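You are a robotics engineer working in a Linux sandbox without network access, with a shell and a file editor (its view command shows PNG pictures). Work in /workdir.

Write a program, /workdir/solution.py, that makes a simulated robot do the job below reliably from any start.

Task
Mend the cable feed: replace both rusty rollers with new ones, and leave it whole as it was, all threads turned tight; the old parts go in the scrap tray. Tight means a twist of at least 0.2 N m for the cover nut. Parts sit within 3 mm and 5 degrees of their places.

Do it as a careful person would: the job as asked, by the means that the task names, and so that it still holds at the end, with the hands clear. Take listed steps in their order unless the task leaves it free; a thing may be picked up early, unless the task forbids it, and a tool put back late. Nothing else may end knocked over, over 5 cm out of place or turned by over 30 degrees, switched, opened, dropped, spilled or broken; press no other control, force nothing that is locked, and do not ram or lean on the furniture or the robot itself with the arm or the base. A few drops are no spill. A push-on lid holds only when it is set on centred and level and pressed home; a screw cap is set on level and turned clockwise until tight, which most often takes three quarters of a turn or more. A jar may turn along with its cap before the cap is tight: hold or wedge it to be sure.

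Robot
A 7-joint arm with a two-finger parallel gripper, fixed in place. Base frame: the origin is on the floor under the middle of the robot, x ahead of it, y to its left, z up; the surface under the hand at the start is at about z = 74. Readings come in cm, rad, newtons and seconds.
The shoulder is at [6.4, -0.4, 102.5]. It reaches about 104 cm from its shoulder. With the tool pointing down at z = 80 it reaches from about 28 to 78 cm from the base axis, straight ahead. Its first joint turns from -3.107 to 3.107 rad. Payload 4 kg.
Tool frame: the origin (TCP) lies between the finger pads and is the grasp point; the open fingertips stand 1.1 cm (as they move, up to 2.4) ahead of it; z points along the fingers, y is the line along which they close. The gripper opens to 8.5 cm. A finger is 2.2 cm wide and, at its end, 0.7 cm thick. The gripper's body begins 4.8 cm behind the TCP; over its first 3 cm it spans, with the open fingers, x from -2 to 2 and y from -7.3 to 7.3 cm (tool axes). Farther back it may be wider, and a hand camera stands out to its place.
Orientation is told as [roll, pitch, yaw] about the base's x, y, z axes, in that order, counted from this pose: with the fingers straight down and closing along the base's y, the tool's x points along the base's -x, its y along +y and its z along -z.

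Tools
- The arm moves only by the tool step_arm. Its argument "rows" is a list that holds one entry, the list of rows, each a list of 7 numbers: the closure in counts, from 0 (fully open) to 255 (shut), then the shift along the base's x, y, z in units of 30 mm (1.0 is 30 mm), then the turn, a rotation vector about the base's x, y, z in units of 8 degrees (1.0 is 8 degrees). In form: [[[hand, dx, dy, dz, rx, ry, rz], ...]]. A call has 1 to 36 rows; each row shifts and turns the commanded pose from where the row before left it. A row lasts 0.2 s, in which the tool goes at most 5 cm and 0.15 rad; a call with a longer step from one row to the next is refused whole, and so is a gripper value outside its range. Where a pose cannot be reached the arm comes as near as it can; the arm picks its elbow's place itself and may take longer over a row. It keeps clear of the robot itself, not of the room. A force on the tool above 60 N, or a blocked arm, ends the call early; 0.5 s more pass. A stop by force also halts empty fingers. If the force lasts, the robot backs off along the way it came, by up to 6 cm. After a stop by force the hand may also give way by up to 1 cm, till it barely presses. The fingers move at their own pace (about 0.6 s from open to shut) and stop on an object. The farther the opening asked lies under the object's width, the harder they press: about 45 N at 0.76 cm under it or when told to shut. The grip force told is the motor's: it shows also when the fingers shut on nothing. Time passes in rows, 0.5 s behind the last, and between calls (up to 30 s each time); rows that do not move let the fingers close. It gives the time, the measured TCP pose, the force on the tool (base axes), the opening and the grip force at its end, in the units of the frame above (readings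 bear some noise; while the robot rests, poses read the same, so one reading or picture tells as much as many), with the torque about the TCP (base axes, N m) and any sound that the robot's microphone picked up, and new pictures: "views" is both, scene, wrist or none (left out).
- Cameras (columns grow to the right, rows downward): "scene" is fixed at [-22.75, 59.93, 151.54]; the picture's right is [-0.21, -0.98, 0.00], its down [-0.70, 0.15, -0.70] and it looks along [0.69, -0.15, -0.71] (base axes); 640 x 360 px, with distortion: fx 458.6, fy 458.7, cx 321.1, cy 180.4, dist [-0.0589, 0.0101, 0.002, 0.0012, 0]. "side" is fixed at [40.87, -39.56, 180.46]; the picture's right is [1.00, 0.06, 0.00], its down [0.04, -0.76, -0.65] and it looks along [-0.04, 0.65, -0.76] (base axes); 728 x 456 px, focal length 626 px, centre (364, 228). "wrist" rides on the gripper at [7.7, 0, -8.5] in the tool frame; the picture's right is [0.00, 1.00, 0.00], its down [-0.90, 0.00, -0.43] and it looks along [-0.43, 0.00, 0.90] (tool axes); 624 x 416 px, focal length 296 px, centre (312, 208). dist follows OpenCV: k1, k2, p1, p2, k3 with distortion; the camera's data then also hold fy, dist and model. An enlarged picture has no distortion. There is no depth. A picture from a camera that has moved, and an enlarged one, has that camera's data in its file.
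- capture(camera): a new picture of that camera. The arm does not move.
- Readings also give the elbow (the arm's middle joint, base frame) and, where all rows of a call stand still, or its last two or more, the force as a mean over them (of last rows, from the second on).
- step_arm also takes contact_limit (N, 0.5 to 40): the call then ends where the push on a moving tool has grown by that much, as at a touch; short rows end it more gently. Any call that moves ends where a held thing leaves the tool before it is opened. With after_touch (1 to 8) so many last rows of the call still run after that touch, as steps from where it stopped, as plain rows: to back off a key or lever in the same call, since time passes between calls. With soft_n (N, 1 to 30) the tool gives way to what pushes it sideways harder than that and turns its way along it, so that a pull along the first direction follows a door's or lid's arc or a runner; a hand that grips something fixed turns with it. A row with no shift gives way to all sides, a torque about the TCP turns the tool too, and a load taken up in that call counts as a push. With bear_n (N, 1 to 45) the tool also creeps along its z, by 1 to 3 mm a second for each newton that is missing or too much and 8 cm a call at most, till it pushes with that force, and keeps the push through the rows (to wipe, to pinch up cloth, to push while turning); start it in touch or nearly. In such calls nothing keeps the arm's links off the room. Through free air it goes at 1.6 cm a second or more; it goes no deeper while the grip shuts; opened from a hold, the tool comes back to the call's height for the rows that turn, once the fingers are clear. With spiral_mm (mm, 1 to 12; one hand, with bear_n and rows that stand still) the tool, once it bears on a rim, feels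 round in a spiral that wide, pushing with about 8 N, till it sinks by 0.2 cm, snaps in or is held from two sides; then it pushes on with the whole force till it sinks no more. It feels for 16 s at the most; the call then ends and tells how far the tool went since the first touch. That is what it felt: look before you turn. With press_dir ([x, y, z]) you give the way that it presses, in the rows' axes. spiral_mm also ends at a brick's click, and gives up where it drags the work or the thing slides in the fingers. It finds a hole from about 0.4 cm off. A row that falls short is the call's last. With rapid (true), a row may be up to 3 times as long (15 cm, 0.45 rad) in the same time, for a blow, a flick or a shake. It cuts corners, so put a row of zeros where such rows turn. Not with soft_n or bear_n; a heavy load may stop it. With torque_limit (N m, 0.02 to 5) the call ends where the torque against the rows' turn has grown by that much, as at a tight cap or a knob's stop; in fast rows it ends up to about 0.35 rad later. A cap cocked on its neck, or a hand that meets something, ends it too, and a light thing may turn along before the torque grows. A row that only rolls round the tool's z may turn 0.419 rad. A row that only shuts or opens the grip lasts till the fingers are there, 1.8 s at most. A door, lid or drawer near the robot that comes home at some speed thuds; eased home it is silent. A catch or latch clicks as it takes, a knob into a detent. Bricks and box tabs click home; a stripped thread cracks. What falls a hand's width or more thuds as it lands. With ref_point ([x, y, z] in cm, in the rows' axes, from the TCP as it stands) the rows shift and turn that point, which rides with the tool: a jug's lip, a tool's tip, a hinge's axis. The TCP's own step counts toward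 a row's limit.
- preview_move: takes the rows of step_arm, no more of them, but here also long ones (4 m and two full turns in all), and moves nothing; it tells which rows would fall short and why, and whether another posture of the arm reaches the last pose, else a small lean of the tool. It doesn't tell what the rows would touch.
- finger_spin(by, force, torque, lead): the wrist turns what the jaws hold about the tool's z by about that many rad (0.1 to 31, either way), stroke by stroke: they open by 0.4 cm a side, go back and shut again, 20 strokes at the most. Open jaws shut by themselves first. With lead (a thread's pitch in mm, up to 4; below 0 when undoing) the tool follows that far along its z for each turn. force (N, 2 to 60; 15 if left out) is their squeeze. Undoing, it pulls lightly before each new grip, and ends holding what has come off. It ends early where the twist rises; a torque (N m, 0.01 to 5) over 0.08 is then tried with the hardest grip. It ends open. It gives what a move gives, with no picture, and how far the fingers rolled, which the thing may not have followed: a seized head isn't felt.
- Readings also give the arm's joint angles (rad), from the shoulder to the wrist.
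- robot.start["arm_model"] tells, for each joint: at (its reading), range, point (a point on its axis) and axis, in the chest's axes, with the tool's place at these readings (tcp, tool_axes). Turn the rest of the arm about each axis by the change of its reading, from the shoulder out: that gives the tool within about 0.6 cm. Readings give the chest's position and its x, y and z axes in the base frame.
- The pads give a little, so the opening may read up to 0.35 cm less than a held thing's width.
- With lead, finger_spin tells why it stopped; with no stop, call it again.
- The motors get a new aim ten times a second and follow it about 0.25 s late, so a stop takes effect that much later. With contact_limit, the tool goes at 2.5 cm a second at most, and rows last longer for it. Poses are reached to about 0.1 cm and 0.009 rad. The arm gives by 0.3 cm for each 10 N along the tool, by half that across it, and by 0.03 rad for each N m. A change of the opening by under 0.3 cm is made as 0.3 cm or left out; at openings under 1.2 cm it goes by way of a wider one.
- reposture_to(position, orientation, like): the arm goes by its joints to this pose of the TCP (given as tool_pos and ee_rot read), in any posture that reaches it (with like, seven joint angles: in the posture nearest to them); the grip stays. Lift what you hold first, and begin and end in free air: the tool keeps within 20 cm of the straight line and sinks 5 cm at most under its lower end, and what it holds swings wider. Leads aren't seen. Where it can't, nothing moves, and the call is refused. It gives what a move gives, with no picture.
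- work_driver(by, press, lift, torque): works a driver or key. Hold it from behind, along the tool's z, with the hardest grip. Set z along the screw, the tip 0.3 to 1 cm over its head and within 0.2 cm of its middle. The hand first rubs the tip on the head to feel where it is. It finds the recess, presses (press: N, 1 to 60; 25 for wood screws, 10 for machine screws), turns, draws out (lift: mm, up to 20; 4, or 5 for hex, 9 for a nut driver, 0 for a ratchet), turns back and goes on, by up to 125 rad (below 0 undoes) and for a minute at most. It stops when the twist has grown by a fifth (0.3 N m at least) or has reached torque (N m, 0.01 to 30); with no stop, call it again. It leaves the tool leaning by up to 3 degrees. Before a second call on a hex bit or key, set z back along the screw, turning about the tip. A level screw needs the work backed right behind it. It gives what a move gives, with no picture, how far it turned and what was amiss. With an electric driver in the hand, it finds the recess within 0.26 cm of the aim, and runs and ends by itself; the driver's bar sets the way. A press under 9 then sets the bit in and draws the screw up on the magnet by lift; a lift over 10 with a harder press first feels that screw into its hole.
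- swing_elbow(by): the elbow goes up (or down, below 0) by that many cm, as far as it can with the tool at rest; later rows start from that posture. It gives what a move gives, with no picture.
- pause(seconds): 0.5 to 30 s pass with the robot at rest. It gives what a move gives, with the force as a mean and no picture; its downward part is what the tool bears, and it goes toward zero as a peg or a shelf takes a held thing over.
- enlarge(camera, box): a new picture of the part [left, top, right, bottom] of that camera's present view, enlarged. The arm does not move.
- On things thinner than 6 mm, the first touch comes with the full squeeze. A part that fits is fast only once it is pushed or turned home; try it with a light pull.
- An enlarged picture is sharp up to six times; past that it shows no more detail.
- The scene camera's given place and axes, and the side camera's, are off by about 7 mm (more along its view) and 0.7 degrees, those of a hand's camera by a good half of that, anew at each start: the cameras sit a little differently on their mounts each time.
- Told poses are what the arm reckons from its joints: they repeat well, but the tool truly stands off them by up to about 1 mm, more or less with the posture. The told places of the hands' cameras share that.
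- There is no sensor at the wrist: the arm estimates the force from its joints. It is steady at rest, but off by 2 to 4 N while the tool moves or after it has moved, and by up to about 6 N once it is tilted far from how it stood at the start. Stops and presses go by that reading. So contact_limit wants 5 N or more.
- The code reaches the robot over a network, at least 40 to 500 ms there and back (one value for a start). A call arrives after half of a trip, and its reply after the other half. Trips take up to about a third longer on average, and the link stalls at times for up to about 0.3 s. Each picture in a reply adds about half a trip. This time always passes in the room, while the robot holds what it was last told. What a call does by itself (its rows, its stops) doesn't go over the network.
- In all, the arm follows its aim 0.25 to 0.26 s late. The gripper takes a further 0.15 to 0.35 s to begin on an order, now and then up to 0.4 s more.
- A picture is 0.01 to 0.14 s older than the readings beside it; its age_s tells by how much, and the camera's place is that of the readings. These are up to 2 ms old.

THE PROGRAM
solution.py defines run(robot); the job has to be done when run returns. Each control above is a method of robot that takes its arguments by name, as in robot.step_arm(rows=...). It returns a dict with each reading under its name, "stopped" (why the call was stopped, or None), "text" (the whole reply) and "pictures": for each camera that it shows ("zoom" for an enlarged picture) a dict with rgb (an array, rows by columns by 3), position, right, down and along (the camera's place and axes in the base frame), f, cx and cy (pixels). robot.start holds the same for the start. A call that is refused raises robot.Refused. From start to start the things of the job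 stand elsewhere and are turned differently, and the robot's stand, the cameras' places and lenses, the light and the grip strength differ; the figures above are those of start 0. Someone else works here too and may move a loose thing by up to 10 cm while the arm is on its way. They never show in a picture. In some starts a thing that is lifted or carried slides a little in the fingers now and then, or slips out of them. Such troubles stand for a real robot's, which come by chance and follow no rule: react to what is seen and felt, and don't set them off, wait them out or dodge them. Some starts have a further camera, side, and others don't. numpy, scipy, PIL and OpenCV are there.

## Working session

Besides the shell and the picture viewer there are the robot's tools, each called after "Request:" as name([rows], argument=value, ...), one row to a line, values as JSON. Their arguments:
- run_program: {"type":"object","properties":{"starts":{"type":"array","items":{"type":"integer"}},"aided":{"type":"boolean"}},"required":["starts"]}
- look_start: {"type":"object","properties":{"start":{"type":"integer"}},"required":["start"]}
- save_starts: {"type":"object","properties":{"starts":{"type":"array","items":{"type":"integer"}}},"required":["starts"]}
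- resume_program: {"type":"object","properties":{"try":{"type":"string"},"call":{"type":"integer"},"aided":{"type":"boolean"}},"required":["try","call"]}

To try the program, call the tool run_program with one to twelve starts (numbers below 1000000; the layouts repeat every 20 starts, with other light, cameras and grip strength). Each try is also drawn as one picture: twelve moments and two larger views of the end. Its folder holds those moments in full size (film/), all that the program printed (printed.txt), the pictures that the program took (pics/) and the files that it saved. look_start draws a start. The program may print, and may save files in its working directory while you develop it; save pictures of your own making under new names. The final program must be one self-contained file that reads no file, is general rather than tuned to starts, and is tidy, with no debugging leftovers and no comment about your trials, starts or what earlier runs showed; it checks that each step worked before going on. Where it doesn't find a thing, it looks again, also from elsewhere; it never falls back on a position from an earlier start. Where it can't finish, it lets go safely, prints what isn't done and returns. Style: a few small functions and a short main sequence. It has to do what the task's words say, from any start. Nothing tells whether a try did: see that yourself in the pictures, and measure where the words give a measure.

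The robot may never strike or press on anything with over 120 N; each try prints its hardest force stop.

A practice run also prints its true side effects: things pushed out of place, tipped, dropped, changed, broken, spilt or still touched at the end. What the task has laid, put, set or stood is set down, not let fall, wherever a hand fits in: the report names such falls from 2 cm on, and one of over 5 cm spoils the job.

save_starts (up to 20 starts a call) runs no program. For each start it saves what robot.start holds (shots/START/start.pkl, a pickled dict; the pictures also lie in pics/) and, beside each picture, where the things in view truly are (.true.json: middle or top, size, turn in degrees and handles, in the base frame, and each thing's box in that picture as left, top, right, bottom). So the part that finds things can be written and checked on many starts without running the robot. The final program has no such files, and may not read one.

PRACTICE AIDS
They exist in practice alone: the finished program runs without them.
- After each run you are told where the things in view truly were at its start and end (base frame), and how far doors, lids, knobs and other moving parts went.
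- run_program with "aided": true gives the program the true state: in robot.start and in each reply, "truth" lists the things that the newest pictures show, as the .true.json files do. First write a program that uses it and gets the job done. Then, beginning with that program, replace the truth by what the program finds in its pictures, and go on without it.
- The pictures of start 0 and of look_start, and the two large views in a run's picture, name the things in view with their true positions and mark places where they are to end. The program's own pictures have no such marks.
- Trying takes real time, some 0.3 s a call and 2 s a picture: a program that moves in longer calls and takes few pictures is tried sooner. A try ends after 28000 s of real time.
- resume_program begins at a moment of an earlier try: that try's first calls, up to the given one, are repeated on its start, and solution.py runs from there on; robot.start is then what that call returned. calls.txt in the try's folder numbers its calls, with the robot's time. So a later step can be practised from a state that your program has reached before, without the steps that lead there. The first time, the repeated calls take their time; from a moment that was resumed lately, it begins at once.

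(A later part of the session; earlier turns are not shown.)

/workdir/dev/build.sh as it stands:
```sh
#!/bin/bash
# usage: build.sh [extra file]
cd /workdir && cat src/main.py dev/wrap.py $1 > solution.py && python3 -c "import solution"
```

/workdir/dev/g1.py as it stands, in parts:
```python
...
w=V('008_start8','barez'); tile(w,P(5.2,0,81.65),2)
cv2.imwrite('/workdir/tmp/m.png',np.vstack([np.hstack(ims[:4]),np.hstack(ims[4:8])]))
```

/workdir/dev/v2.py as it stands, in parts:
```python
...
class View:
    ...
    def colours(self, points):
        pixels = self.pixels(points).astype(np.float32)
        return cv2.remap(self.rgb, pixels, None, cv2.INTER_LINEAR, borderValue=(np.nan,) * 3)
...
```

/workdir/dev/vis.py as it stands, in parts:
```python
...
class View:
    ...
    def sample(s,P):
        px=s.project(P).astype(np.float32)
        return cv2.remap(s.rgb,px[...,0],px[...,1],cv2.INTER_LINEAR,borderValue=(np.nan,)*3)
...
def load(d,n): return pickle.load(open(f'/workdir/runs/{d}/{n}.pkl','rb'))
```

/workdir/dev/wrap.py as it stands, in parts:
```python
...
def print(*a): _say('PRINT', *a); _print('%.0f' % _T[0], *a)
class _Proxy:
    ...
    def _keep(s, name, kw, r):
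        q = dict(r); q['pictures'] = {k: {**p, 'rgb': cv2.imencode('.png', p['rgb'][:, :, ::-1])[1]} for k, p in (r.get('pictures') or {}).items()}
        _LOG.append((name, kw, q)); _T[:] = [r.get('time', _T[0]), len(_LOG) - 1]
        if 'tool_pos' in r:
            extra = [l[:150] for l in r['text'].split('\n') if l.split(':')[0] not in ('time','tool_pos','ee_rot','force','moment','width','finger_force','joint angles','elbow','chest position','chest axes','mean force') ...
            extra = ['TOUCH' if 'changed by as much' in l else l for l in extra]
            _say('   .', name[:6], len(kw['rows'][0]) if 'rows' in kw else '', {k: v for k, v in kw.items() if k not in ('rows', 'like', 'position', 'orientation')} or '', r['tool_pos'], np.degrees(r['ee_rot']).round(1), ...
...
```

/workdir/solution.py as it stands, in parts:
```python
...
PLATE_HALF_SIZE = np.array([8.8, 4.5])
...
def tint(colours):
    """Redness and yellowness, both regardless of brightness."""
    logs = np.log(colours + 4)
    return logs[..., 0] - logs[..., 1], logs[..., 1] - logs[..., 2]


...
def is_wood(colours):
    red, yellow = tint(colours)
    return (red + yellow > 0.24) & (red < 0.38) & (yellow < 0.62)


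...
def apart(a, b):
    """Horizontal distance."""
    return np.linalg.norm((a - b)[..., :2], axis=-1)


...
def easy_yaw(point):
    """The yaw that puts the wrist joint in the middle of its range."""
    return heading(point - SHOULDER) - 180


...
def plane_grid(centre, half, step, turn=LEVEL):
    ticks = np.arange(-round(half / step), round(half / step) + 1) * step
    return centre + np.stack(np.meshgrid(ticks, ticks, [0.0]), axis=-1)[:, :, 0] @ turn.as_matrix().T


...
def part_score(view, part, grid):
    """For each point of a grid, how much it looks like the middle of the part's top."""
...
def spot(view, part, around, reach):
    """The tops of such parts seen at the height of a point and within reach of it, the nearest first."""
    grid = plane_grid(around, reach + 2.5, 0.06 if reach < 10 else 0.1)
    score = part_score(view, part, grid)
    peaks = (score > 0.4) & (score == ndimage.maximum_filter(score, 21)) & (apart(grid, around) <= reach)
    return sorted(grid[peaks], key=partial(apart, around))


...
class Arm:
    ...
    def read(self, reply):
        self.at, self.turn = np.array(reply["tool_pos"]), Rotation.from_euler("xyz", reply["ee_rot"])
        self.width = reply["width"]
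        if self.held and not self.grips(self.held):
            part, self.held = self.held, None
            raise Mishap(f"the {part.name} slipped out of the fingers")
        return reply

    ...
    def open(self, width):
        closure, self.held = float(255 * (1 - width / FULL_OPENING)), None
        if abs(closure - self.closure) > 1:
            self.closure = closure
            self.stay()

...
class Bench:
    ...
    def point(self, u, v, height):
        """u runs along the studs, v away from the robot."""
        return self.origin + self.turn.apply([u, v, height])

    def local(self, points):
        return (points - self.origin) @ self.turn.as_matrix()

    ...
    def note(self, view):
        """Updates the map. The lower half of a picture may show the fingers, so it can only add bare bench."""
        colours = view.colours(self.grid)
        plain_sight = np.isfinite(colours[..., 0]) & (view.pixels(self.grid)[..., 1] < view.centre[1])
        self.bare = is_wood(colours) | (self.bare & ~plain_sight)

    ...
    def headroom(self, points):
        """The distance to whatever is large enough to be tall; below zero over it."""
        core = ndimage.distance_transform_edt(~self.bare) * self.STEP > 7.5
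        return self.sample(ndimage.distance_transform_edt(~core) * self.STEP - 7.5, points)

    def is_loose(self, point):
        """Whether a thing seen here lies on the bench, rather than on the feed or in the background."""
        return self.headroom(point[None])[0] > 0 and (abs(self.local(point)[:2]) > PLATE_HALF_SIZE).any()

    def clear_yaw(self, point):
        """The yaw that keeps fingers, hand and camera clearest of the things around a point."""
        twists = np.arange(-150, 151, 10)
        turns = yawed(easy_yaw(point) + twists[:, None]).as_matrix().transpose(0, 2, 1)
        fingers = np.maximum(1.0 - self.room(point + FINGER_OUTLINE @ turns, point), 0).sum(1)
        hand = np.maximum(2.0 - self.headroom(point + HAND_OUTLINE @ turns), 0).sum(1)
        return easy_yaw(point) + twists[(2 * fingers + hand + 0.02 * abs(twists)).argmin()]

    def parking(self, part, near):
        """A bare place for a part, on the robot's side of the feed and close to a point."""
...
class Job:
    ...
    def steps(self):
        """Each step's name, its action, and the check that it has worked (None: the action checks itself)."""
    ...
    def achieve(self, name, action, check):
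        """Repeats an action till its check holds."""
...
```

Request:
run_program(starts=[0,3,4,10,17,18], aided=true)

```text
start 0: the program ran to its end; ended at 55 s after 23 calls; force stops 0; side effects: none; picture: runs/011_start0/film.png
truly, at the start (base frame, cm): feed roller middle [39.5, 30.9, 74.8], turned 49.0 degrees; feed roller middle [28.5, 73.2, 74.8], turned -127.0 degrees; feed cover middle [38.5, 45.6, 80.9], turned -45.0 degrees; cover nut middle [34.9, 49.3, 80.9], turned -45.0 degrees; cover nut middle [42.2, 41.9, 80.9], turned -45.0 degrees; rusty roller middle [36.5, 46.2, 78.2], turned -45.0 degrees; rusty roller middle [39.1, 43.5, 78.2], turned -45.0 degrees; scrap top [54.6, 30.5, 74.4], turned -37.0 degrees; scrap tray middle [54.6, 30.5, 75.4], turned -37.0 degrees; leaflet middle [55.8, 55.7, 87.3], turned -45.0 degrees
truly, at the end (base frame, cm): feed roller middle [39.5, 30.9, 74.8], turned 49.0 degrees; feed roller middle [28.5, 73.2, 74.8], turned -127.0 degrees; feed cover middle [38.5, 45.6, 80.9], turned -45.0 degrees; cover nut middle [34.9, 49.3, 80.9], turned -45.0 degrees; cover nut middle [42.2, 41.9, 80.9], turned -45.0 degrees; rusty roller middle [36.5, 46.2, 78.2], turned -45.0 degrees; rusty roller middle [39.1, 43.5, 78.2], turned -45.0 degrees; scrap top [54.6, 30.5, 74.4], turned -37.0 degrees; scrap tray middle [54.6, 30.5, 75.4], turned -37.0 degrees; leaflet middle [55.8, 55.7, 87.3], turned -45.0 degrees
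55 The feed is mended.

start 3: the program ran to its end; ended at 50 s after 23 calls; force stops 0; side effects: none; picture: runs/011_start3/film.png
truly, at the start (base frame, cm): feed roller middle [25.8, 56.0, 74.8], turned -173.0 degrees; feed roller middle [26.6, 27.8, 74.8], turned 102.0 degrees; feed cover middle [38.5, 31.5, 80.9], turned -45.0 degrees; cover nut middle [34.9, 35.1, 80.9], turned -45.0 degrees; cover nut middle [42.2, 27.8, 80.9], turned -45.0 degrees; rusty roller middle [36.5, 32.0, 78.2], turned -45.0 degrees; rusty roller middle [39.1, 29.4, 78.2], turned -45.0 degrees; scrap top [49.6, 9.5, 74.4], turned -29.0 degrees; scrap tray middle [49.6, 9.5, 75.4], turned -29.0 degrees
truly, at the end (base frame, cm): feed roller middle [25.8, 56.0, 74.8], turned -173.0 degrees; feed roller middle [26.6, 27.8, 74.8], turned 102.0 degrees; feed cover middle [38.5, 31.5, 80.9], turned -45.0 degrees; cover nut middle [34.9, 35.1, 80.9], turned -45.0 degrees; cover nut middle [42.2, 27.8, 80.9], turned -45.0 degrees; rusty roller middle [36.5, 32.0, 78.2], turned -45.0 degrees; rusty roller middle [39.1, 29.4, 78.2], turned -45.0 degrees; scrap top [49.6, 9.5, 74.4], turned -29.0 degrees; scrap tray middle [49.6, 9.5, 75.4], turned -29.0 degrees; leaflet middle [52.6, 45.5, 87.3], turned -45.0 degrees
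50 The feed is mended.

start 4: the program ran to its end; ended at 51 s after 23 calls; force stops 0; side effects: none; picture: runs/011_start4/film.png
truly, at the start (base frame, cm): feed roller middle [37.8, 64.4, 74.8], turned -72.0 degrees; feed roller middle [27.6, 59.1, 74.8], turned -69.0 degrees; feed cover middle [45.6, 52.7, 80.9], turned -45.0 degrees; cover nut middle [41.9, 56.4, 80.9], turned -45.0 degrees; cover nut middle [49.3, 49.0, 80.9], turned -45.0 degrees; rusty roller middle [43.5, 53.2, 78.2], turned -45.0 degrees; rusty roller middle [46.2, 50.6, 78.2], turned -45.0 degrees; scrap top [59.0, 30.2, 74.4], turned -35.0 degrees
truly, at the end (base frame, cm): feed roller middle [37.8, 64.4, 74.8], turned -72.0 degrees; feed roller middle [27.6, 59.1, 74.8], turned -69.0 degrees; feed cover middle [45.6, 52.7, 80.9], turned -45.0 degrees; cover nut middle [41.9, 56.4, 80.9], turned -45.0 degrees; cover nut middle [49.3, 49.0, 80.9], turned -45.0 degrees; rusty roller middle [43.5, 53.2, 78.2], turned -45.0 degrees; rusty roller middle [46.2, 50.6, 78.2], turned -45.0 degrees; scrap top [59.0, 30.2, 74.4], turned -35.0 degrees; scrap tray middle [59.0, 30.2, 75.4], turned -35.0 degrees; leaflet middle [59.6, 66.7, 87.3], turned -45.0 degrees
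51 The feed is mended.

start 10: the program ran to its end; ended at 59 s after 23 calls; force stops 0; side effects: none; picture: runs/011_start10/film.png
truly, at the start (base frame, cm): feed roller middle [52.1, 49.3, 74.8], turned 131.0 degrees; feed roller middle [60.7, 39.5, 74.8], turned 67.0 degrees; feed cover middle [52.7, 38.5, 80.9], turned -45.0 degrees; cover nut middle [49.0, 42.2, 80.9], turned -45.0 degrees; cover nut middle [56.4, 34.9, 80.9], turned -45.0 degrees; rusty roller middle [50.6, 39.1, 78.2], turned -45.0 degrees; rusty roller middle [53.2, 36.5, 78.2], turned -45.0 degrees; scrap top [66.1, 18.7, 74.4], turned -63.0 degrees; scrap tray middle [66.1, 18.7, 75.4], turned -63.0 degrees
truly, at the end (base frame, cm): feed roller middle [52.1, 49.3, 74.8], turned 131.0 degrees; feed roller middle [60.7, 39.5, 74.8], turned 67.0 degrees; feed cover middle [52.7, 38.5, 80.9], turned -45.0 degrees; cover nut middle [49.0, 42.2, 80.9], turned -45.0 degrees; cover nut middle [56.4, 34.9, 80.9], turned -45.0 degrees; rusty roller middle [50.6, 39.1, 78.2], turned -45.0 degrees; rusty roller middle [53.2, 36.5, 78.2], turned -45.0 degrees; scrap top [66.1, 18.7, 74.4], turned -63.0 degrees; scrap tray middle [66.1, 18.7, 75.4], turned -63.0 degrees; leaflet middle [66.1, 53.7, 87.3], turned -45.0 degrees
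59 The feed is mended.

start 17: the program ran to its end; ended at 55 s after 23 calls; force stops 0; side effects: none; picture: runs/011_start17/film.png
truly, at the start (base frame, cm): feed roller middle [42.7, 59.3, 74.8], turned 167.0 degrees; feed roller middle [32.8, 49.2, 74.8], turned 2.0 degrees; feed cover middle [49.1, 27.9, 80.9], turned -45.0 degrees; cover nut middle [45.5, 31.6, 80.9], turned -45.0 degrees; cover nut middle [52.8, 24.3, 80.9], turned -45.0 degrees; rusty roller middle [47.1, 28.5, 78.2], turned -45.0 degrees; rusty roller middle [49.7, 25.9, 78.2], turned -45.0 degrees; scrap top [66.5, 7.1, 74.4], turned -25.0 degrees; scrap tray middle [66.5, 7.1, 75.4], turned -25.0 degrees; leaflet middle [65.8, 38.2, 87.3], turned -45.0 degrees
truly, at the end (base frame, cm): feed roller middle [42.7, 59.3, 74.8], turned 167.0 degrees; feed roller middle [32.8, 49.2, 74.8], turned 2.0 degrees; feed cover middle [49.1, 27.9, 80.9], turned -45.0 degrees; cover nut middle [45.5, 31.6, 80.9], turned -45.0 degrees; cover nut middle [52.8, 24.3, 80.9], turned -45.0 degrees; rusty roller middle [47.1, 28.5, 78.2], turned -45.0 degrees; rusty roller middle [49.7, 25.9, 78.2], turned -45.0 degrees; scrap top [66.5, 7.1, 74.4], turned -25.0 degrees; scrap tray middle [66.5, 7.1, 75.4], turned -25.0 degrees; leaflet middle [65.8, 38.2, 87.3], turned -45.0 degrees
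55 The feed is mended.

start 18: the program ran to its end; ended at 60 s after 23 calls; force stops 0; side effects: none; picture: runs/011_start18/film.png
truly, at the start (base frame, cm): feed roller middle [32.3, 53.1, 74.8], turned -88.0 degrees; feed roller middle [24.4, 61.6, 74.8], turned -161.0 degrees; feed cover middle [45.6, 38.5, 80.9], turned -45.0 degrees; cover nut middle [41.9, 42.2, 80.9], turned -45.0 degrees; cover nut middle [49.3, 34.9, 80.9], turned -45.0 degrees; rusty roller middle [43.5, 39.1, 78.2], turned -45.0 degrees; rusty roller middle [46.2, 36.5, 78.2], turned -45.0 degrees; scrap top [53.4, 22.5, 74.4], turned -6.0 degrees; scrap tray middle [53.4, 22.5, 75.4], turned -6.0 degrees
truly, at the end (base frame, cm): feed roller middle [32.3, 53.1, 74.8], turned -88.0 degrees; feed roller middle [24.4, 61.6, 74.8], turned -161.0 degrees; feed cover middle [45.6, 38.5, 80.9], turned -45.0 degrees; cover nut middle [41.9, 42.2, 80.9], turned -45.0 degrees; cover nut middle [49.3, 34.9, 80.9], turned -45.0 degrees; rusty roller middle [43.5, 39.1, 78.2], turned -45.0 degrees; rusty roller middle [46.2, 36.5, 78.2], turned -45.0 degrees; scrap top [53.4, 22.5, 74.4], turned -6.0 degrees; scrap tray middle [53.4, 22.5, 75.4], turned -6.0 degrees; leaflet middle [59.6, 52.6, 87.3], turned -45.0 degrees
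60 The feed is mended.
```

```bash
cd /workdir && for k in 0 3 4 10 17 18; do echo == $k; grep -h "calibrate\|spot new\|tray" runs/011_start$k/log.txt | cut -c1-260; done
cat > dev/rp.py <<'E'
"""Offline replay of a logged run through the present src/main.py (+wrap)."""
import pickle,sys,cv2,numpy as np,importlib.util,types
class Refused(Exception): pass
class End(BaseException): pass
def dec(q):
    q=dict(q); q['pictures']={k:{**p,'rgb':cv2.imdecode(p['rgb'],1)[:,:,::-1].copy()} for k,p in q.get('pictures',{}).items()}; return q
def module():
    S=types.ModuleType('S'); exec(compile(open('/workdir/src/main.py').read(),'main','exec'),S.__dict__); return S
class Fake:
    Refused=Refused
    def __init__(s,run,upto=10**9):
        s.log=pickle.load(open(f'/workdir/runs/{run}/log.pkl','rb')); s.i=0; s.start=dec(s.log[0][2]); s.upto=upto
    def __getattr__(s,name):
        def call(**kw):
            s.i+=1
            if s.i>=len(s.log) or s.i>s.upto: raise End()
            n,k,q=s.log[s.i]
            if n!=name or k.get('views')!=kw.get('views'): print('diverged at',s.i,n,name); raise End()
            if 'refused' in q: raise Refused(q['refused'])
            return dec(q)
        return call
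def replay(run,upto=10**9,S=None,n=None):
    S=S or module(); f=Fake(run,upto); job=S.Job(f)
    try:
        for st in list(job.steps())[:n]:
            if not job.achieve(*st): break
    except End: pass
    return S,job,f
def view(job,f,i):
    """the View of call i, with the job's calibration"""
    j=i
    while 'tool_pos' not in f.log[j][2]: j-=1
    job.arm.held=None; job.arm.read(f.log[j][2]); p=dec(f.log[i][2])['pictures']; return job.arm.view(p.get('zoom') or p['wrist'])
def pics(f): return [i for i,(n,k,q) in enumerate(f.log) if i and q.get('pictures')]
E
cat > dev/t4.py <<'E'
from rp import *
ims=[]
for k in (0,3,4,10,17,18):
    S,job,f=replay(f'011_start{k}',n=2); b=job.bench
    g=S.plane_grid(b.origin,50,0.25,b.turn)[::-1][80:300]
    bare=b.sample(b.bare.astype(float),g)>0.5; hr=b.headroom(g)
    im=np.dstack([bare*120,bare*200,(hr>0)*255]).astype(np.uint8)
    row=[im]+[np.nan_to_num(view(job,f,i).colours(g))[...,::-1].astype(np.uint8) for i in pics(f)[-3:]]
    ims.append(np.hstack(row))
cv2.imwrite('/workdir/tmp/m.png',np.vstack(ims))
E
cd dev && python3 t4.py
```

```text
== 0
  34.6 #16 calibrate 14 [42.28 41.92 81.63 34.94 49.27 81.63] sep 10.395 dmount [-0.45 -0.07 -0.04] [-0.56 -0.14 -0.04] res [0.01 0.01 0.02 0.   0.02 0.02 0.03 0.03 0.01 0.02 0.02 0.02 0.01 0.  ]
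  39.7 #18 spot new roller [38.61 45.6  75.65] 45 -> ([37.71 44.8  75.65],[35.81 53.5  75.65],[46.61 42.8  75.65],[39.61 30.8  75.65])
  39.7 #18 tray -> ([54.35 30.77 74.35],142.43,[14.67 10.95])
  44.8 #20 spot new roller [38.61 45.6  75.65] 45 -> ([35.61 53.7  75.65],[30.41 48.6  75.65],[44.51 67.1  75.65],[28.51 73.4  75.65])
  44.8 #20 tray -> None
  52.3 #22 spot new roller [38.61 45.6  75.65] 45 -> ([46.61 42.2  75.65],[41.91 37.5  75.65],[39.61 30.9  75.65],[56.01 52.7  75.65],[63.31 42.2  75.65],[67.71 50.   75.65])
  52.3 #22 tray -> ([54.59 30.55 74.35],142.59,[14.14 10.87])
  52.3 #22 achieve find the tray and the new rollers None -> True
== 3
  31.5 #16 calibrate 14 [42.15 27.79 81.63 34.82 35.16 81.63] sep 10.399 dmount [ 0.87  0.16 -0.34] [0.24 0.15 0.09] res [0.02 0.   0.01 0.02 0.03 0.02 0.01 0.01 0.03 0.01 0.   0.01 0.01 0.  ]
  36.1 #18 spot new roller [38.49 31.48 75.65] 45 -> ([37.79 30.88 75.65],[35.89 39.28 75.65],[30.69 34.78 75.65],[46.49 28.68 75.65],[26.59 27.78 75.65],[25.89 56.08 75.65])
  36.1 #18 tray -> ([49.36  9.88 74.35],150.95,[14.57 11.46])
  40.6 #20 spot new roller [38.49 31.48 75.65] 45 -> ([35.19 39.48 75.65],[30.39 34.78 75.65],[26.49 27.88 75.65],[42.89 51.48 75.65],[40.59 57.58 75.65],[25.79 56.08 75.65])
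  40.6 #20 tray -> None
  47.7 #22 spot new roller [38.49 31.48 75.65] 45 -> ([41.89 23.48 75.65],[46.59 28.28 75.65],[59.39 32.98 75.65],[62.99 41.78 75.65],[67.69 36.98 75.65],[69.09 35.68 75.65])
  47.7 #22 tray -> ([49.48  9.63 74.35],151.07,[14.03 10.98])
  47.7 #22 achieve find the tray and the new rollers None -> True
== 4
  31.0 #16 calibrate 14 [49.31 48.98 81.69 41.96 56.34 81.69] sep 10.399 dmount [ 0.18  0.14 -0.14] [-0.02 -0.69 -0.21] res [0.   0.01 0.01 0.02 0.04 0.04 0.01 0.02 0.02 0.01 0.03 0.02 0.02 0.01]
  36.2 #18 spot new roller [45.63 52.66 75.71] 45 -> ([44.73 52.06 75.71],[42.93 60.76 75.71],[53.73 49.86 75.71],[37.93 64.46 75.71],[27.63 59.16 75.71])
  36.2 #18 tray -> ([58.79 30.76 74.41],144.46,[14.74 11.28])
  41.1 #20 spot new roller [45.63 52.66 75.71] 45 -> ([42.63 60.66 75.71],[37.93 64.36 75.71],[27.63 59.06 75.71],[50.03 73.06 75.71],[47.83 79.16 75.71])
  41.1 #20 tray -> None
  48.4 #22 spot new roller [45.63 52.66 75.71] 45 -> ([53.63 49.36 75.71],[48.83 44.56 75.71],[66.33 53.96 75.71],[69.93 62.56 75.71],[74.63 57.86 75.71],[76.13 56.26 75.71])
  48.4 #22 tray -> ([58.88 30.33 74.41],144.69,[14.18 10.94])
  48.4 #22 achieve find the tray and the new rollers None -> True
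== 10
  37.9 #16 calibrate 14 [49.   42.24 81.57 56.35 34.89 81.57] sep 10.401 dmount [0.32 0.27 0.14] [ 0.2   0.18 -0.  ] res [0.   0.02 0.03 0.02 0.02 0.01 0.02 0.   0.01 0.04 0.02 0.03 0.02 0.01]
  43.2 #18 spot new roller [52.68 38.56 75.59] 45 -> ([51.88 37.96 75.59],[60.78 39.56 75.59],[50.08 46.36 75.59],[60.68 35.46 75.59],[52.08 49.26 75.59])
  43.2 #18 tray -> ([65.92 19.28 74.29],116.57,[14.85 10.91])
  48.5 #20 spot new roller [52.68 38.56 75.59] 45 -> ([49.78 46.46 75.59],[44.58 41.46 75.59],[52.08 49.26 75.59],[56.18 59.96 75.59],[53.88 66.06 75.59])
  48.5 #20 tray -> None
  56.2 #22 spot new roller [52.68 38.56 75.59] 45 -> ([61.08 39.36 75.59],[60.78 35.56 75.59],[55.88 30.46 75.59],[72.78 41.26 75.59],[76.08 50.26 75.59],[80.88 45.46 75.59])
  56.2 #22 tray -> ([66.06 18.9  74.29],116.57,[14.04 10.82])
  56.2 #22 achieve find the tray and the new rollers None -> True
== 17
  35.1 #16 calibrate 13 [45.47 31.59 81.65 52.83 24.24 81.65] sep 10.404 dmount [ 0.17 -0.25  0.48] [-0.07 -0.25 -0.08] res [0.   0.01 0.01 0.02 0.01 0.01 0.01 0.02 0.03 0.02 0.02 0.01 0.01]
  40.2 #18 spot new roller [49.15 27.91 75.67] 45 -> ([48.25 27.21 75.67],[46.25 35.71 75.67],[57.15 25.01 75.67],[32.65 49.31 75.67])
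  40.2 #18 tray -> ([66.19  7.56 74.37],154.98,[14.81 11.36])
  45.3 #20 spot new roller [49.15 27.91 75.67] 45 -> ([41.05 30.91 75.67],[45.85 36.01 75.67],[54.25 49.21 75.67],[32.85 49.31 75.67],[42.75 59.51 75.67])
  45.3 #20 tray -> None
  52.8 #22 spot new roller [49.15 27.91 75.67] 45 -> ([57.15 24.61 75.67],[52.25 19.71 75.67],[65.75 35.11 75.67],[72.95 24.91 75.67],[77.15 32.61 75.67],[81.85 28.01 75.67])
  52.8 #22 tray -> ([66.35  7.11 74.37],154.98,[14.33 10.92])
  52.8 #22 achieve find the tray and the new rollers None -> True
== 18
  37.7 #16 calibrate 14 [49.26 34.87 81.61 41.95 42.28 81.61] sep 10.405 dmount [ 0.2   0.19 -0.49] [-0.01  0.03 -0.05] res [0.01 0.01 0.01 0.02 0.01 0.01 0.01 0.01 0.01 0.   0.03 0.03 0.02 0.03]
  43.2 #18 spot new roller [45.6  38.57 75.63] 45 -> ([44.8  37.97 75.63],[43.   46.47 75.63],[53.6  35.47 75.63],[32.4  53.17 75.63],[24.6  61.77 75.63])
  43.2 #18 tray -> ([53.39 22.86 74.33],173.05,[13.88 11.52])
  48.8 #20 spot new roller [45.6  38.57 75.63] 45 -> ([42.5  46.57 75.63],[37.4  41.67 75.63],[32.3  53.07 75.63],[49.9  58.67 75.63],[47.7  64.77 75.63],[24.4  61.67 75.63])
  48.8 #20 tray -> None
  56.7 #22 spot new roller [45.6  38.57 75.63] 45 -> ([48.9  30.57 75.63],[53.7  35.47 75.63],[66.5  39.97 75.63],[70.3  48.67 75.63],[75.   43.87 75.63],[76.5  42.57 75.63])
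  56.7 #22 tray -> ([53.43 22.68 74.33],173.05,[13.94 10.97])
  56.7 #22 achieve find the tray and the new rollers None -> True
```

View /workdir/tmp/m.png

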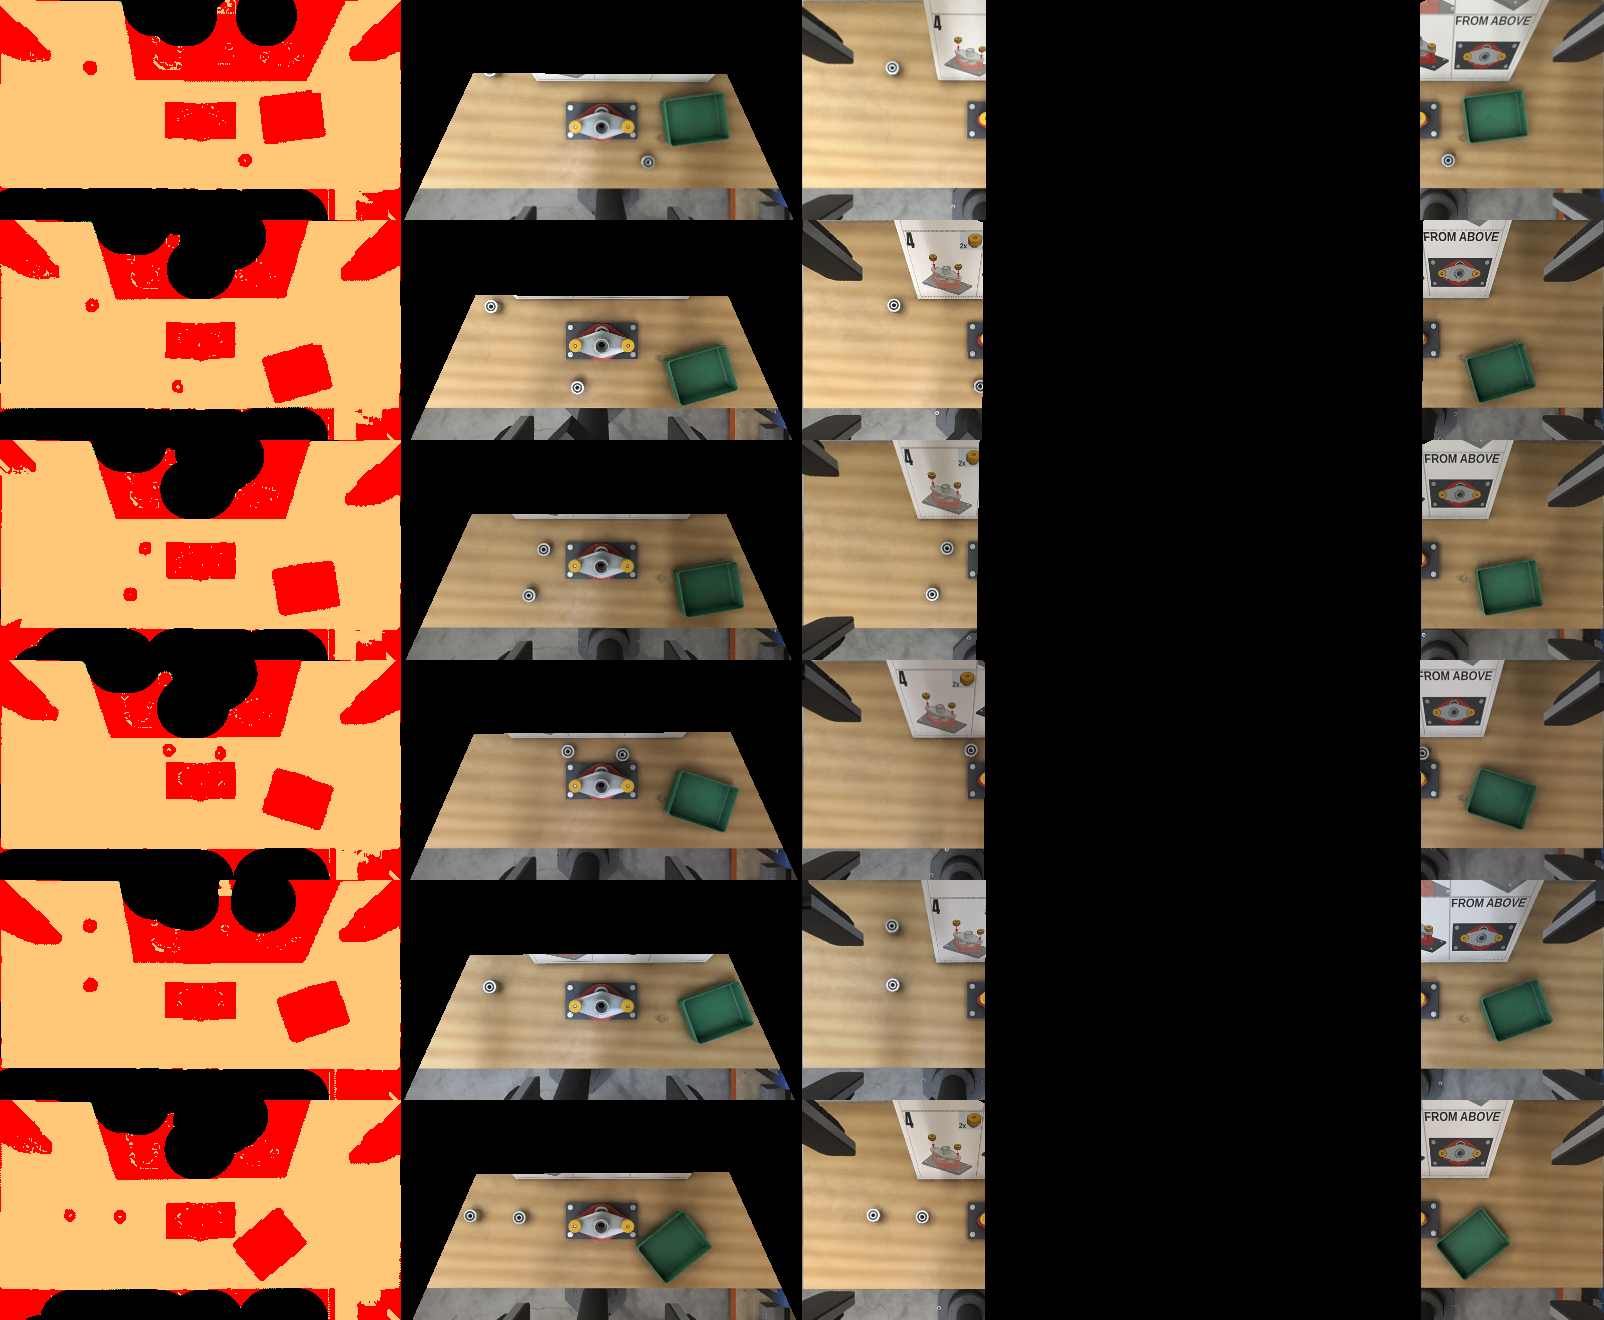

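```bash
cd /workdir/dev && cat > t5.py <<'E'
from rp import *
from scipy import ndimage
T=[];F=[]
for k in (0,3,4,10,17,18):
    S,job,f=replay(f'011_start{k}',n=2); b=job.bench
    truth=[np.array(t['centre']) for n,kw,q in f.log for t in q.get('truth') or [] if t['name']=='feed roller' and t['centre'][2]<76]
    for i in pics(f):
        v=view(job,f,i); g=S.plane_grid(b.origin+1.7*S.UP,45,0.1); sc=S.part_score(v,S.ROLLER,g)
        pk=(sc>0.3)&(sc==ndimage.maximum_filter(sc,21))
        for p,s in zip(g[pk],sc[pk]):
            gg=S.plane_grid(p,1.6,0.05); r=S.apart(gg,p); L=np.log(v.colours(gg).mean(2)+10)
            seal=np.nanmean(L[(r>0.85)&(r<1.1)]); o=np.nanmean(L[(r>1.27)&(r<1.45)]); n=np.nanmean(L[(r>0.55)&(r<0.7)])
            red,yel=S.tint(v.colours(gg)); m=(r>0.55)&(r<1.45)
            (T if min(S.apart(p,t) for t in truth)<0.7 else F).append((s,o-seal,n-seal,np.nanmedian(red[m]),np.nanmedian(yel[m])))
np.set_printoptions(precision=2,suppress=True,linewidth=200)
T=np.array(T);F=np.array(F); print(len(T),len(F)); print(np.nanpercentile(T,[0,5,20,50,100],axis=0)); print(np.nanpercentile(F,[0,50,90,97,100],axis=0))
print(F[(F[:,1]>0.1)&(F[:,2]>0.0)]); print(T[T[:,0]<0.75])
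E
python3 t5.py 2>&1 | tail -50
```

```text
 [ 0.55  0.16  0.47 -0.08 -0.1 ]
 [ 0.34  0.19  0.1   0.02  0.05]
 [ 0.32  0.16  0.11 -0.02  0.02]
 [ 0.32  0.17  0.03 -0.04 -0.03]
 [ 0.31  0.43  0.13 -0.05 -0.06]
 [ 0.32  0.48  0.08 -0.05 -0.06]
 [ 0.66  0.44  0.32 -0.01 -0.03]
 [ 0.33  0.44  0.12 -0.08 -0.09]
 [ 0.69  0.32  0.08 -0.02 -0.04]
 [ 0.38  0.31  0.2  -0.02 -0.04]
 [ 0.61  0.21  0.02 -0.03 -0.03]
 [ 0.5   0.11  0.39 -0.02 -0.04]
 [ 0.57  0.1   0.29 -0.01  0.02]
 [ 0.49  0.17  0.42 -0.02 -0.01]
 [ 0.31  0.49  0.16  0.02  0.05]
 [ 0.32  0.13  0.07  0.03  0.03]
 [ 0.32  0.13  0.04  0.03  0.04]
 [ 0.34  0.14  0.23  0.    0.03]
 [ 0.57  0.12  0.34  0.    0.01]
 [ 0.55  0.18  0.41 -0.03 -0.02]
 [ 0.36  0.14  0.53 -0.03 -0.06]
 [ 0.5   0.11  0.28  0.   -0.02]
 [ 0.53  0.13  0.35 -0.03 -0.02]
 [ 0.53  0.22  0.37  0.01  0.03]
 [ 0.38  0.42  0.13  0.07  0.07]
 [ 0.52  0.23  0.33  0.    0.02]
 [ 0.33  0.46  0.18  0.02  0.04]
 [ 0.33  0.13  0.31  0.03  0.04]
 [ 0.35  0.25  0.08  0.03  0.02]
 [ 0.31  0.2   0.07  0.03  0.06]
 [ 0.33  0.17  0.08  0.06  0.08]
 [ 0.32  0.43  0.08 -0.01 -0.01]
 [ 0.31  0.37  0.21 -0.01 -0.01]
 [ 0.49  0.27  0.15  0.03  0.03]
 [ 0.31  0.46  0.07 -0.01 -0.01]
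 [ 0.74  0.5   0.16  0.03  0.02]
 [ 0.51  0.39  0.03  0.03  0.02]
 [ 0.33  0.21  0.04  0.02  0.03]
 [ 0.8   0.54  0.33  0.03  0.02]
 [ 0.35  0.34  0.28  0.03  0.03]]
[[ 0.53  0.55  0.52 -0.01 -0.  ]
 [ 0.41 -0.31 -0.44 -0.01 -0.  ]
 [ 0.35 -0.02 -0.22 -0.   -0.  ]
 [ 0.54  0.46  0.43 -0.01 -0.  ]
 [ 0.49  0.94  0.81 -0.02 -0.04]
 [ 0.37 -0.32 -0.3   0.05  0.06]
 [ 0.45  0.13 -0.32 -0.02  0.  ]
 [ 0.53  1.01  1.01 -0.03 -0.04]
 [ 0.46 -0.05 -0.39 -0.02 -0.02]
 [ 0.59  0.86  0.8  -0.01  0.01]]
```

```bash
cd /workdir/dev && sed -i 's/^print(F\[.*$//' t5.py && cat >> t5.py <<'E'
print('false >0.6'); print(F[(F[:,0]>0.6)&(np.minimum(F[:,1],F[:,2])>0.15)])
E
python3 t5.py 2>&1 | tail -30
```

```text
87 655
[[ 0.35 -0.32 -0.44 -0.05 -0.06]
 [ 0.47  0.23 -0.03 -0.04 -0.04]
 [ 0.92  0.72  0.68 -0.03 -0.03]
 [ 0.96  0.93  0.9  -0.02 -0.01]
 [ 0.98  1.16  1.12  0.05  0.06]]
[[ 0.3  -0.35 -1.14 -0.09 -0.22]
 [ 0.37  0.14  0.08 -0.01  0.01]
 [ 0.58  0.41  0.31  0.06  0.07]
 [ 0.71  0.48  0.38  0.08  0.11]
 [ 0.81  0.63  0.54  0.12  0.16]]
false >0.6
[[ 0.62  0.18  0.22  0.    0.07]
 [ 0.75  0.62  0.3   0.01  0.01]
 [ 0.79  0.58  0.34  0.02  0.02]
 [ 0.71  0.55  0.21  0.01  0.02]
 [ 0.77  0.46  0.21  0.01  0.02]
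 [ 0.74  0.45  0.15  0.02 -0.01]
 [ 0.77  0.41  0.22  0.02 -0.01]
 [ 0.66  0.44  0.32 -0.01 -0.03]
 [ 0.74  0.5   0.16  0.03  0.02]
 [ 0.8   0.54  0.33  0.03  0.02]]
```

```bash
cd /workdir && python3 - <<'E'
s=open('src/main.py').read()
s=s.replace("peaks = (score > 0.4)","peaks = (score > 0.5)")
s=s.replace("self.bare = is_wood(colours) | (self.bare & ~plain_sight)","self.bare = ndimage.binary_opening(is_wood(colours), np.ones((3, 3))) | (self.bare & ~plain_sight)")
s=s.replace("(abs(self.local(point)[:2]) > PLATE_HALF_SIZE).any()","(abs(self.local(point)[:2]) > PLATE_HALF_SIZE + 0.6).any()")
open('src/main.py','w').write(s)
E
dev/build.sh; cd dev; python3 - <<'E'
from rp import *
for k in (0,3,4,10,17,18):
    S,job,f=replay(f'011_start{k}',n=2); b=job.bench
    print(k,[(b.local(p)[:2].round(1).tolist(),round(b.clear_yaw(p)-S.easy_yaw(p))) for p in job.last_seen[S.ROLLER]],b.local(b.parking(S.COVER,b.origin)).round(1),b.local(b.parking(S.NUT,b.point(5.2,0,0))).round(1))
E
```

```text
0 [([11.2, -9.7], 0), ([-26.8, 12.5], 0)] [ -2.  -10.5   3. ] [  3.7 -10.5   1.5]
3 [([-5.8, -11.1], 0), ([-26.3, 8.4], 70)] [  5.7 -10.7   3. ] [ 7.1 -9.9  1.5]
4 [([-13.8, 2.9], 130), ([-17.3, -8.2], 0)] [  1.4 -10.5   3. ] [  6.2 -10.2   1.5]
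10 [([5.0, 6.4], -150), ([-8.0, 7.1], -150)] [  2.  -10.5   3. ] [  5.1 -10.2   1.5]
17 [([-26.8, 3.5], 0), ([-26.9, 17.8], 40)] [  2.  -10.5   3. ] [14.4 -3.7  1.5]
18 [([-19.7, 0.9], 20), ([-31.3, 1.4], 20)] [ -1.9 -10.5   3. ] [  4.  -10.2   1.5]
```

Request:
run_program(starts=[0,10,17,18], aided=true)

```text
start 0: the program ran to its end; ended at 713 s after 420 calls; force stops 0; side effects: none; picture: runs/012_start0/film.png
truly, at the start (base frame, cm): feed roller middle [39.5, 30.9, 74.8], turned 49.0 degrees; feed roller middle [28.5, 73.2, 74.8], turned -127.0 degrees; feed cover middle [38.5, 45.6, 80.9], turned -45.0 degrees; cover nut middle [34.9, 49.3, 80.9], turned -45.0 degrees; cover nut middle [42.2, 41.9, 80.9], turned -45.0 degrees; rusty roller middle [36.5, 46.2, 78.2], turned -45.0 degrees; rusty roller middle [39.1, 43.5, 78.2], turned -45.0 degrees; scrap top [54.6, 30.5, 74.4], turned -37.0 degrees; scrap tray middle [54.6, 30.5, 75.4], turned -37.0 degrees; leaflet middle [55.8, 55.7, 87.3], turned -45.0 degrees
truly, at the end (base frame, cm): feed roller middle [40.0, 47.1, 78.2], turned -45.0 degrees; feed roller middle [36.4, 46.2, 78.2], turned 2.0 degrees; feed roller middle [39.1, 43.5, 78.2], turned -92.0 degrees; feed cover middle [38.5, 45.7, 80.9], turned -44.0 degrees; cover nut middle [27.7, 55.4, 74.7], turned -97.0 degrees; cover nut middle [27.7, 41.9, 74.7], turned -78.0 degrees; rusty roller middle [52.7, 32.0, 75.2], turned -69.0 degrees; rusty roller middle [56.6, 28.9, 75.2], turned 174.0 degrees; scrap top [54.6, 30.5, 74.4], turned -37.0 degrees; leaflet middle [55.8, 55.7, 87.3], turned -45.0 degrees; scrap tray middle [54.6, 30.5, 75.4], turned -37.0 degrees
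423 fit a new roller: the new roller sits askew in the fingers
556 put on a nut: the nut sits askew in the fingers
589 put on a nut: the nut sits askew in the fingers
624 put on a nut: the nut sits askew in the fingers
659 put on a nut: the nut sits askew in the fingers
695 put on a nut: the nut sits askew in the fingers
713 Not done: put on a nut, tighten a nut, put on a nut, tighten a nut

start 10: the program ran to its end; ended at 772 s after 425 calls; force stops 0; side effects: none; picture: runs/012_start10/film.png
truly, at the start (base frame, cm): feed roller middle [52.1, 49.3, 74.8], turned 131.0 degrees; feed roller middle [60.7, 39.5, 74.8], turned 67.0 degrees; feed cover middle [52.7, 38.5, 80.9], turned -45.0 degrees; cover nut middle [49.0, 42.2, 80.9], turned -45.0 degrees; cover nut middle [56.4, 34.9, 80.9], turned -45.0 degrees; rusty roller middle [50.6, 39.1, 78.2], turned -45.0 degrees; rusty roller middle [53.2, 36.5, 78.2], turned -45.0 degrees; scrap top [66.1, 18.7, 74.4], turned -63.0 degrees; scrap tray middle [66.1, 18.7, 75.4], turned -63.0 degrees
truly, at the end (base frame, cm): feed roller middle [54.2, 40.1, 78.2], turned -45.0 degrees; feed roller middle [53.2, 36.5, 78.2], turned -161.0 degrees; feed roller middle [50.6, 39.1, 78.2], turned 6.0 degrees; feed cover middle [52.7, 38.6, 80.9], turned -45.0 degrees; cover nut middle [42.3, 48.9, 74.7], turned -57.0 degrees; cover nut middle [31.4, 43.3, 74.7], turned -85.0 degrees; rusty roller middle [65.0, 20.9, 75.2], turned -94.0 degrees; rusty roller middle [67.2, 16.5, 75.2], turned 146.0 degrees; scrap top [66.1, 18.7, 74.4], turned -63.0 degrees; leaflet middle [66.1, 53.7, 87.3], turned -45.0 degrees; scrap tray middle [66.1, 18.7, 75.4], turned -63.0 degrees
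561 put on a nut: the nut sits askew in the fingers
600 put on a nut: the nut sits askew in the fingers
608 While letting go: something is in the way of the nut
648 put on a nut: the nut sits askew in the fingers
656 While letting go: something is in the way of the nut
664 While letting go: something is in the way of the nut
704 put on a nut: the nut sits askew in the fingers
743 put on a nut: the nut sits askew in the fingers
751 While letting go: something is in the way of the nut
772 Not done: put on a nut, tighten a nut, put on a nut, tighten a nut

start 17: the program ran to its end; ended at 750 s after 476 calls; force stops 0; side effects: none; picture: runs/012_start17/film.png
truly, at the start (base frame, cm): feed roller middle [42.7, 59.3, 74.8], turned 167.0 degrees; feed roller middle [32.8, 49.2, 74.8], turned 2.0 degrees; feed cover middle [49.1, 27.9, 80.9], turned -45.0 degrees; cover nut middle [45.5, 31.6, 80.9], turned -45.0 degrees; cover nut middle [52.8, 24.3, 80.9], turned -45.0 degrees; rusty roller middle [47.1, 28.5, 78.2], turned -45.0 degrees; rusty roller middle [49.7, 25.9, 78.2], turned -45.0 degrees; scrap top [66.5, 7.1, 74.4], turned -25.0 degrees; scrap tray middle [66.5, 7.1, 75.4], turned -25.0 degrees; leaflet middle [65.8, 38.2, 87.3], turned -45.0 degrees
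truly, at the end (base frame, cm): feed roller middle [50.7, 29.5, 78.2], turned -45.0 degrees; feed roller middle [49.7, 25.8, 78.2], turned -147.0 degrees; feed roller middle [47.1, 28.5, 78.2], turned -74.0 degrees; feed cover middle [49.2, 28.0, 80.9], turned -45.0 degrees; cover nut middle [36.7, 22.7, 74.7], turned -107.0 degrees; cover nut middle [47.0, 12.6, 74.7], turned -112.0 degrees; rusty roller middle [64.4, 8.1, 75.2], turned -56.0 degrees; rusty roller middle [68.9, 6.0, 75.2], turned -174.0 degrees; scrap top [66.6, 7.1, 74.4], turned -25.0 degrees; leaflet middle [65.8, 38.2, 87.3], turned -45.0 degrees; scrap tray middle [66.6, 7.1, 75.4], turned -25.0 degrees
171 take off a nut: something is in the way of the nut
179 While letting go: something is in the way of the nut
187 While letting go: something is in the way of the nut
318 take off a nut: the nut does not sit properly in the fingers
352 take off the cover: something is in the way of the cover
585 put on a nut: the nut is not where it was seen
624 put on a nut: the nut is not where it was seen
664 put on a nut: the nut is not where it was seen
703 put on a nut: the nut is not where it was seen
743 put on a nut: the nut is not where it was seen
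750 Not done: put on a nut, tighten a nut, put on a nut, tighten a nut

start 18: the program ran to its end; ended at 835 s after 450 calls; force stops 0; side effects: none; picture: runs/012_start18/film.png
truly, at the start (base frame, cm): feed roller middle [32.3, 53.1, 74.8], turned -88.0 degrees; feed roller middle [24.4, 61.6, 74.8], turned -161.0 degrees; feed cover middle [45.6, 38.5, 80.9], turned -45.0 degrees; cover nut middle [41.9, 42.2, 80.9], turned -45.0 degrees; cover nut middle [49.3, 34.9, 80.9], turned -45.0 degrees; rusty roller middle [43.5, 39.1, 78.2], turned -45.0 degrees; rusty roller middle [46.2, 36.5, 78.2], turned -45.0 degrees; scrap top [53.4, 22.5, 74.4], turned -6.0 degrees; scrap tray middle [53.4, 22.5, 75.4], turned -6.0 degrees
truly, at the end (base frame, cm): feed roller middle [47.1, 40.1, 78.2], turned -45.0 degrees; feed roller middle [43.5, 39.1, 78.2], turned -167.0 degrees; feed roller middle [46.2, 36.5, 78.2], turned -131.0 degrees; feed cover middle [45.6, 38.6, 80.9], turned -45.0 degrees; cover nut middle [29.6, 38.7, 74.7], turned -95.0 degrees; cover nut middle [30.4, 43.3, 74.7], turned -84.0 degrees; rusty roller middle [50.9, 22.9, 75.2], turned -40.0 degrees; rusty roller middle [56.0, 22.2, 75.2], turned -155.0 degrees; scrap top [53.4, 22.5, 74.4], turned -6.0 degrees; leaflet middle [59.6, 52.6, 87.3], turned -45.0 degrees; scrap tray middle [53.4, 22.5, 75.4], turned -6.0 degrees
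190 take off a nut: something is in the way of the nut
194 While letting go: the nut does not sit properly in the fingers
344 take off a nut: something is in the way of the nut
354 While letting go: something is in the way of the nut
606 put on a nut: the nut sits askew in the fingers
646 put on a nut: the nut sits askew in the fingers
688 put on a nut: the nut sits askew in the fingers
696 While letting go: something is in the way of the nut
700 While letting go: the nut does not sit properly in the fingers
743 put on a nut: the nut sits askew in the fingers
786 put on a nut: the nut sits askew in the fingers
794 While letting go: something is in the way of the nut
804 While letting go: something is in the way of the nut
814 While letting go: something is in the way of the nut
835 Not done: put on a nut, tighten a nut, put on a nut, tighten a nut
```

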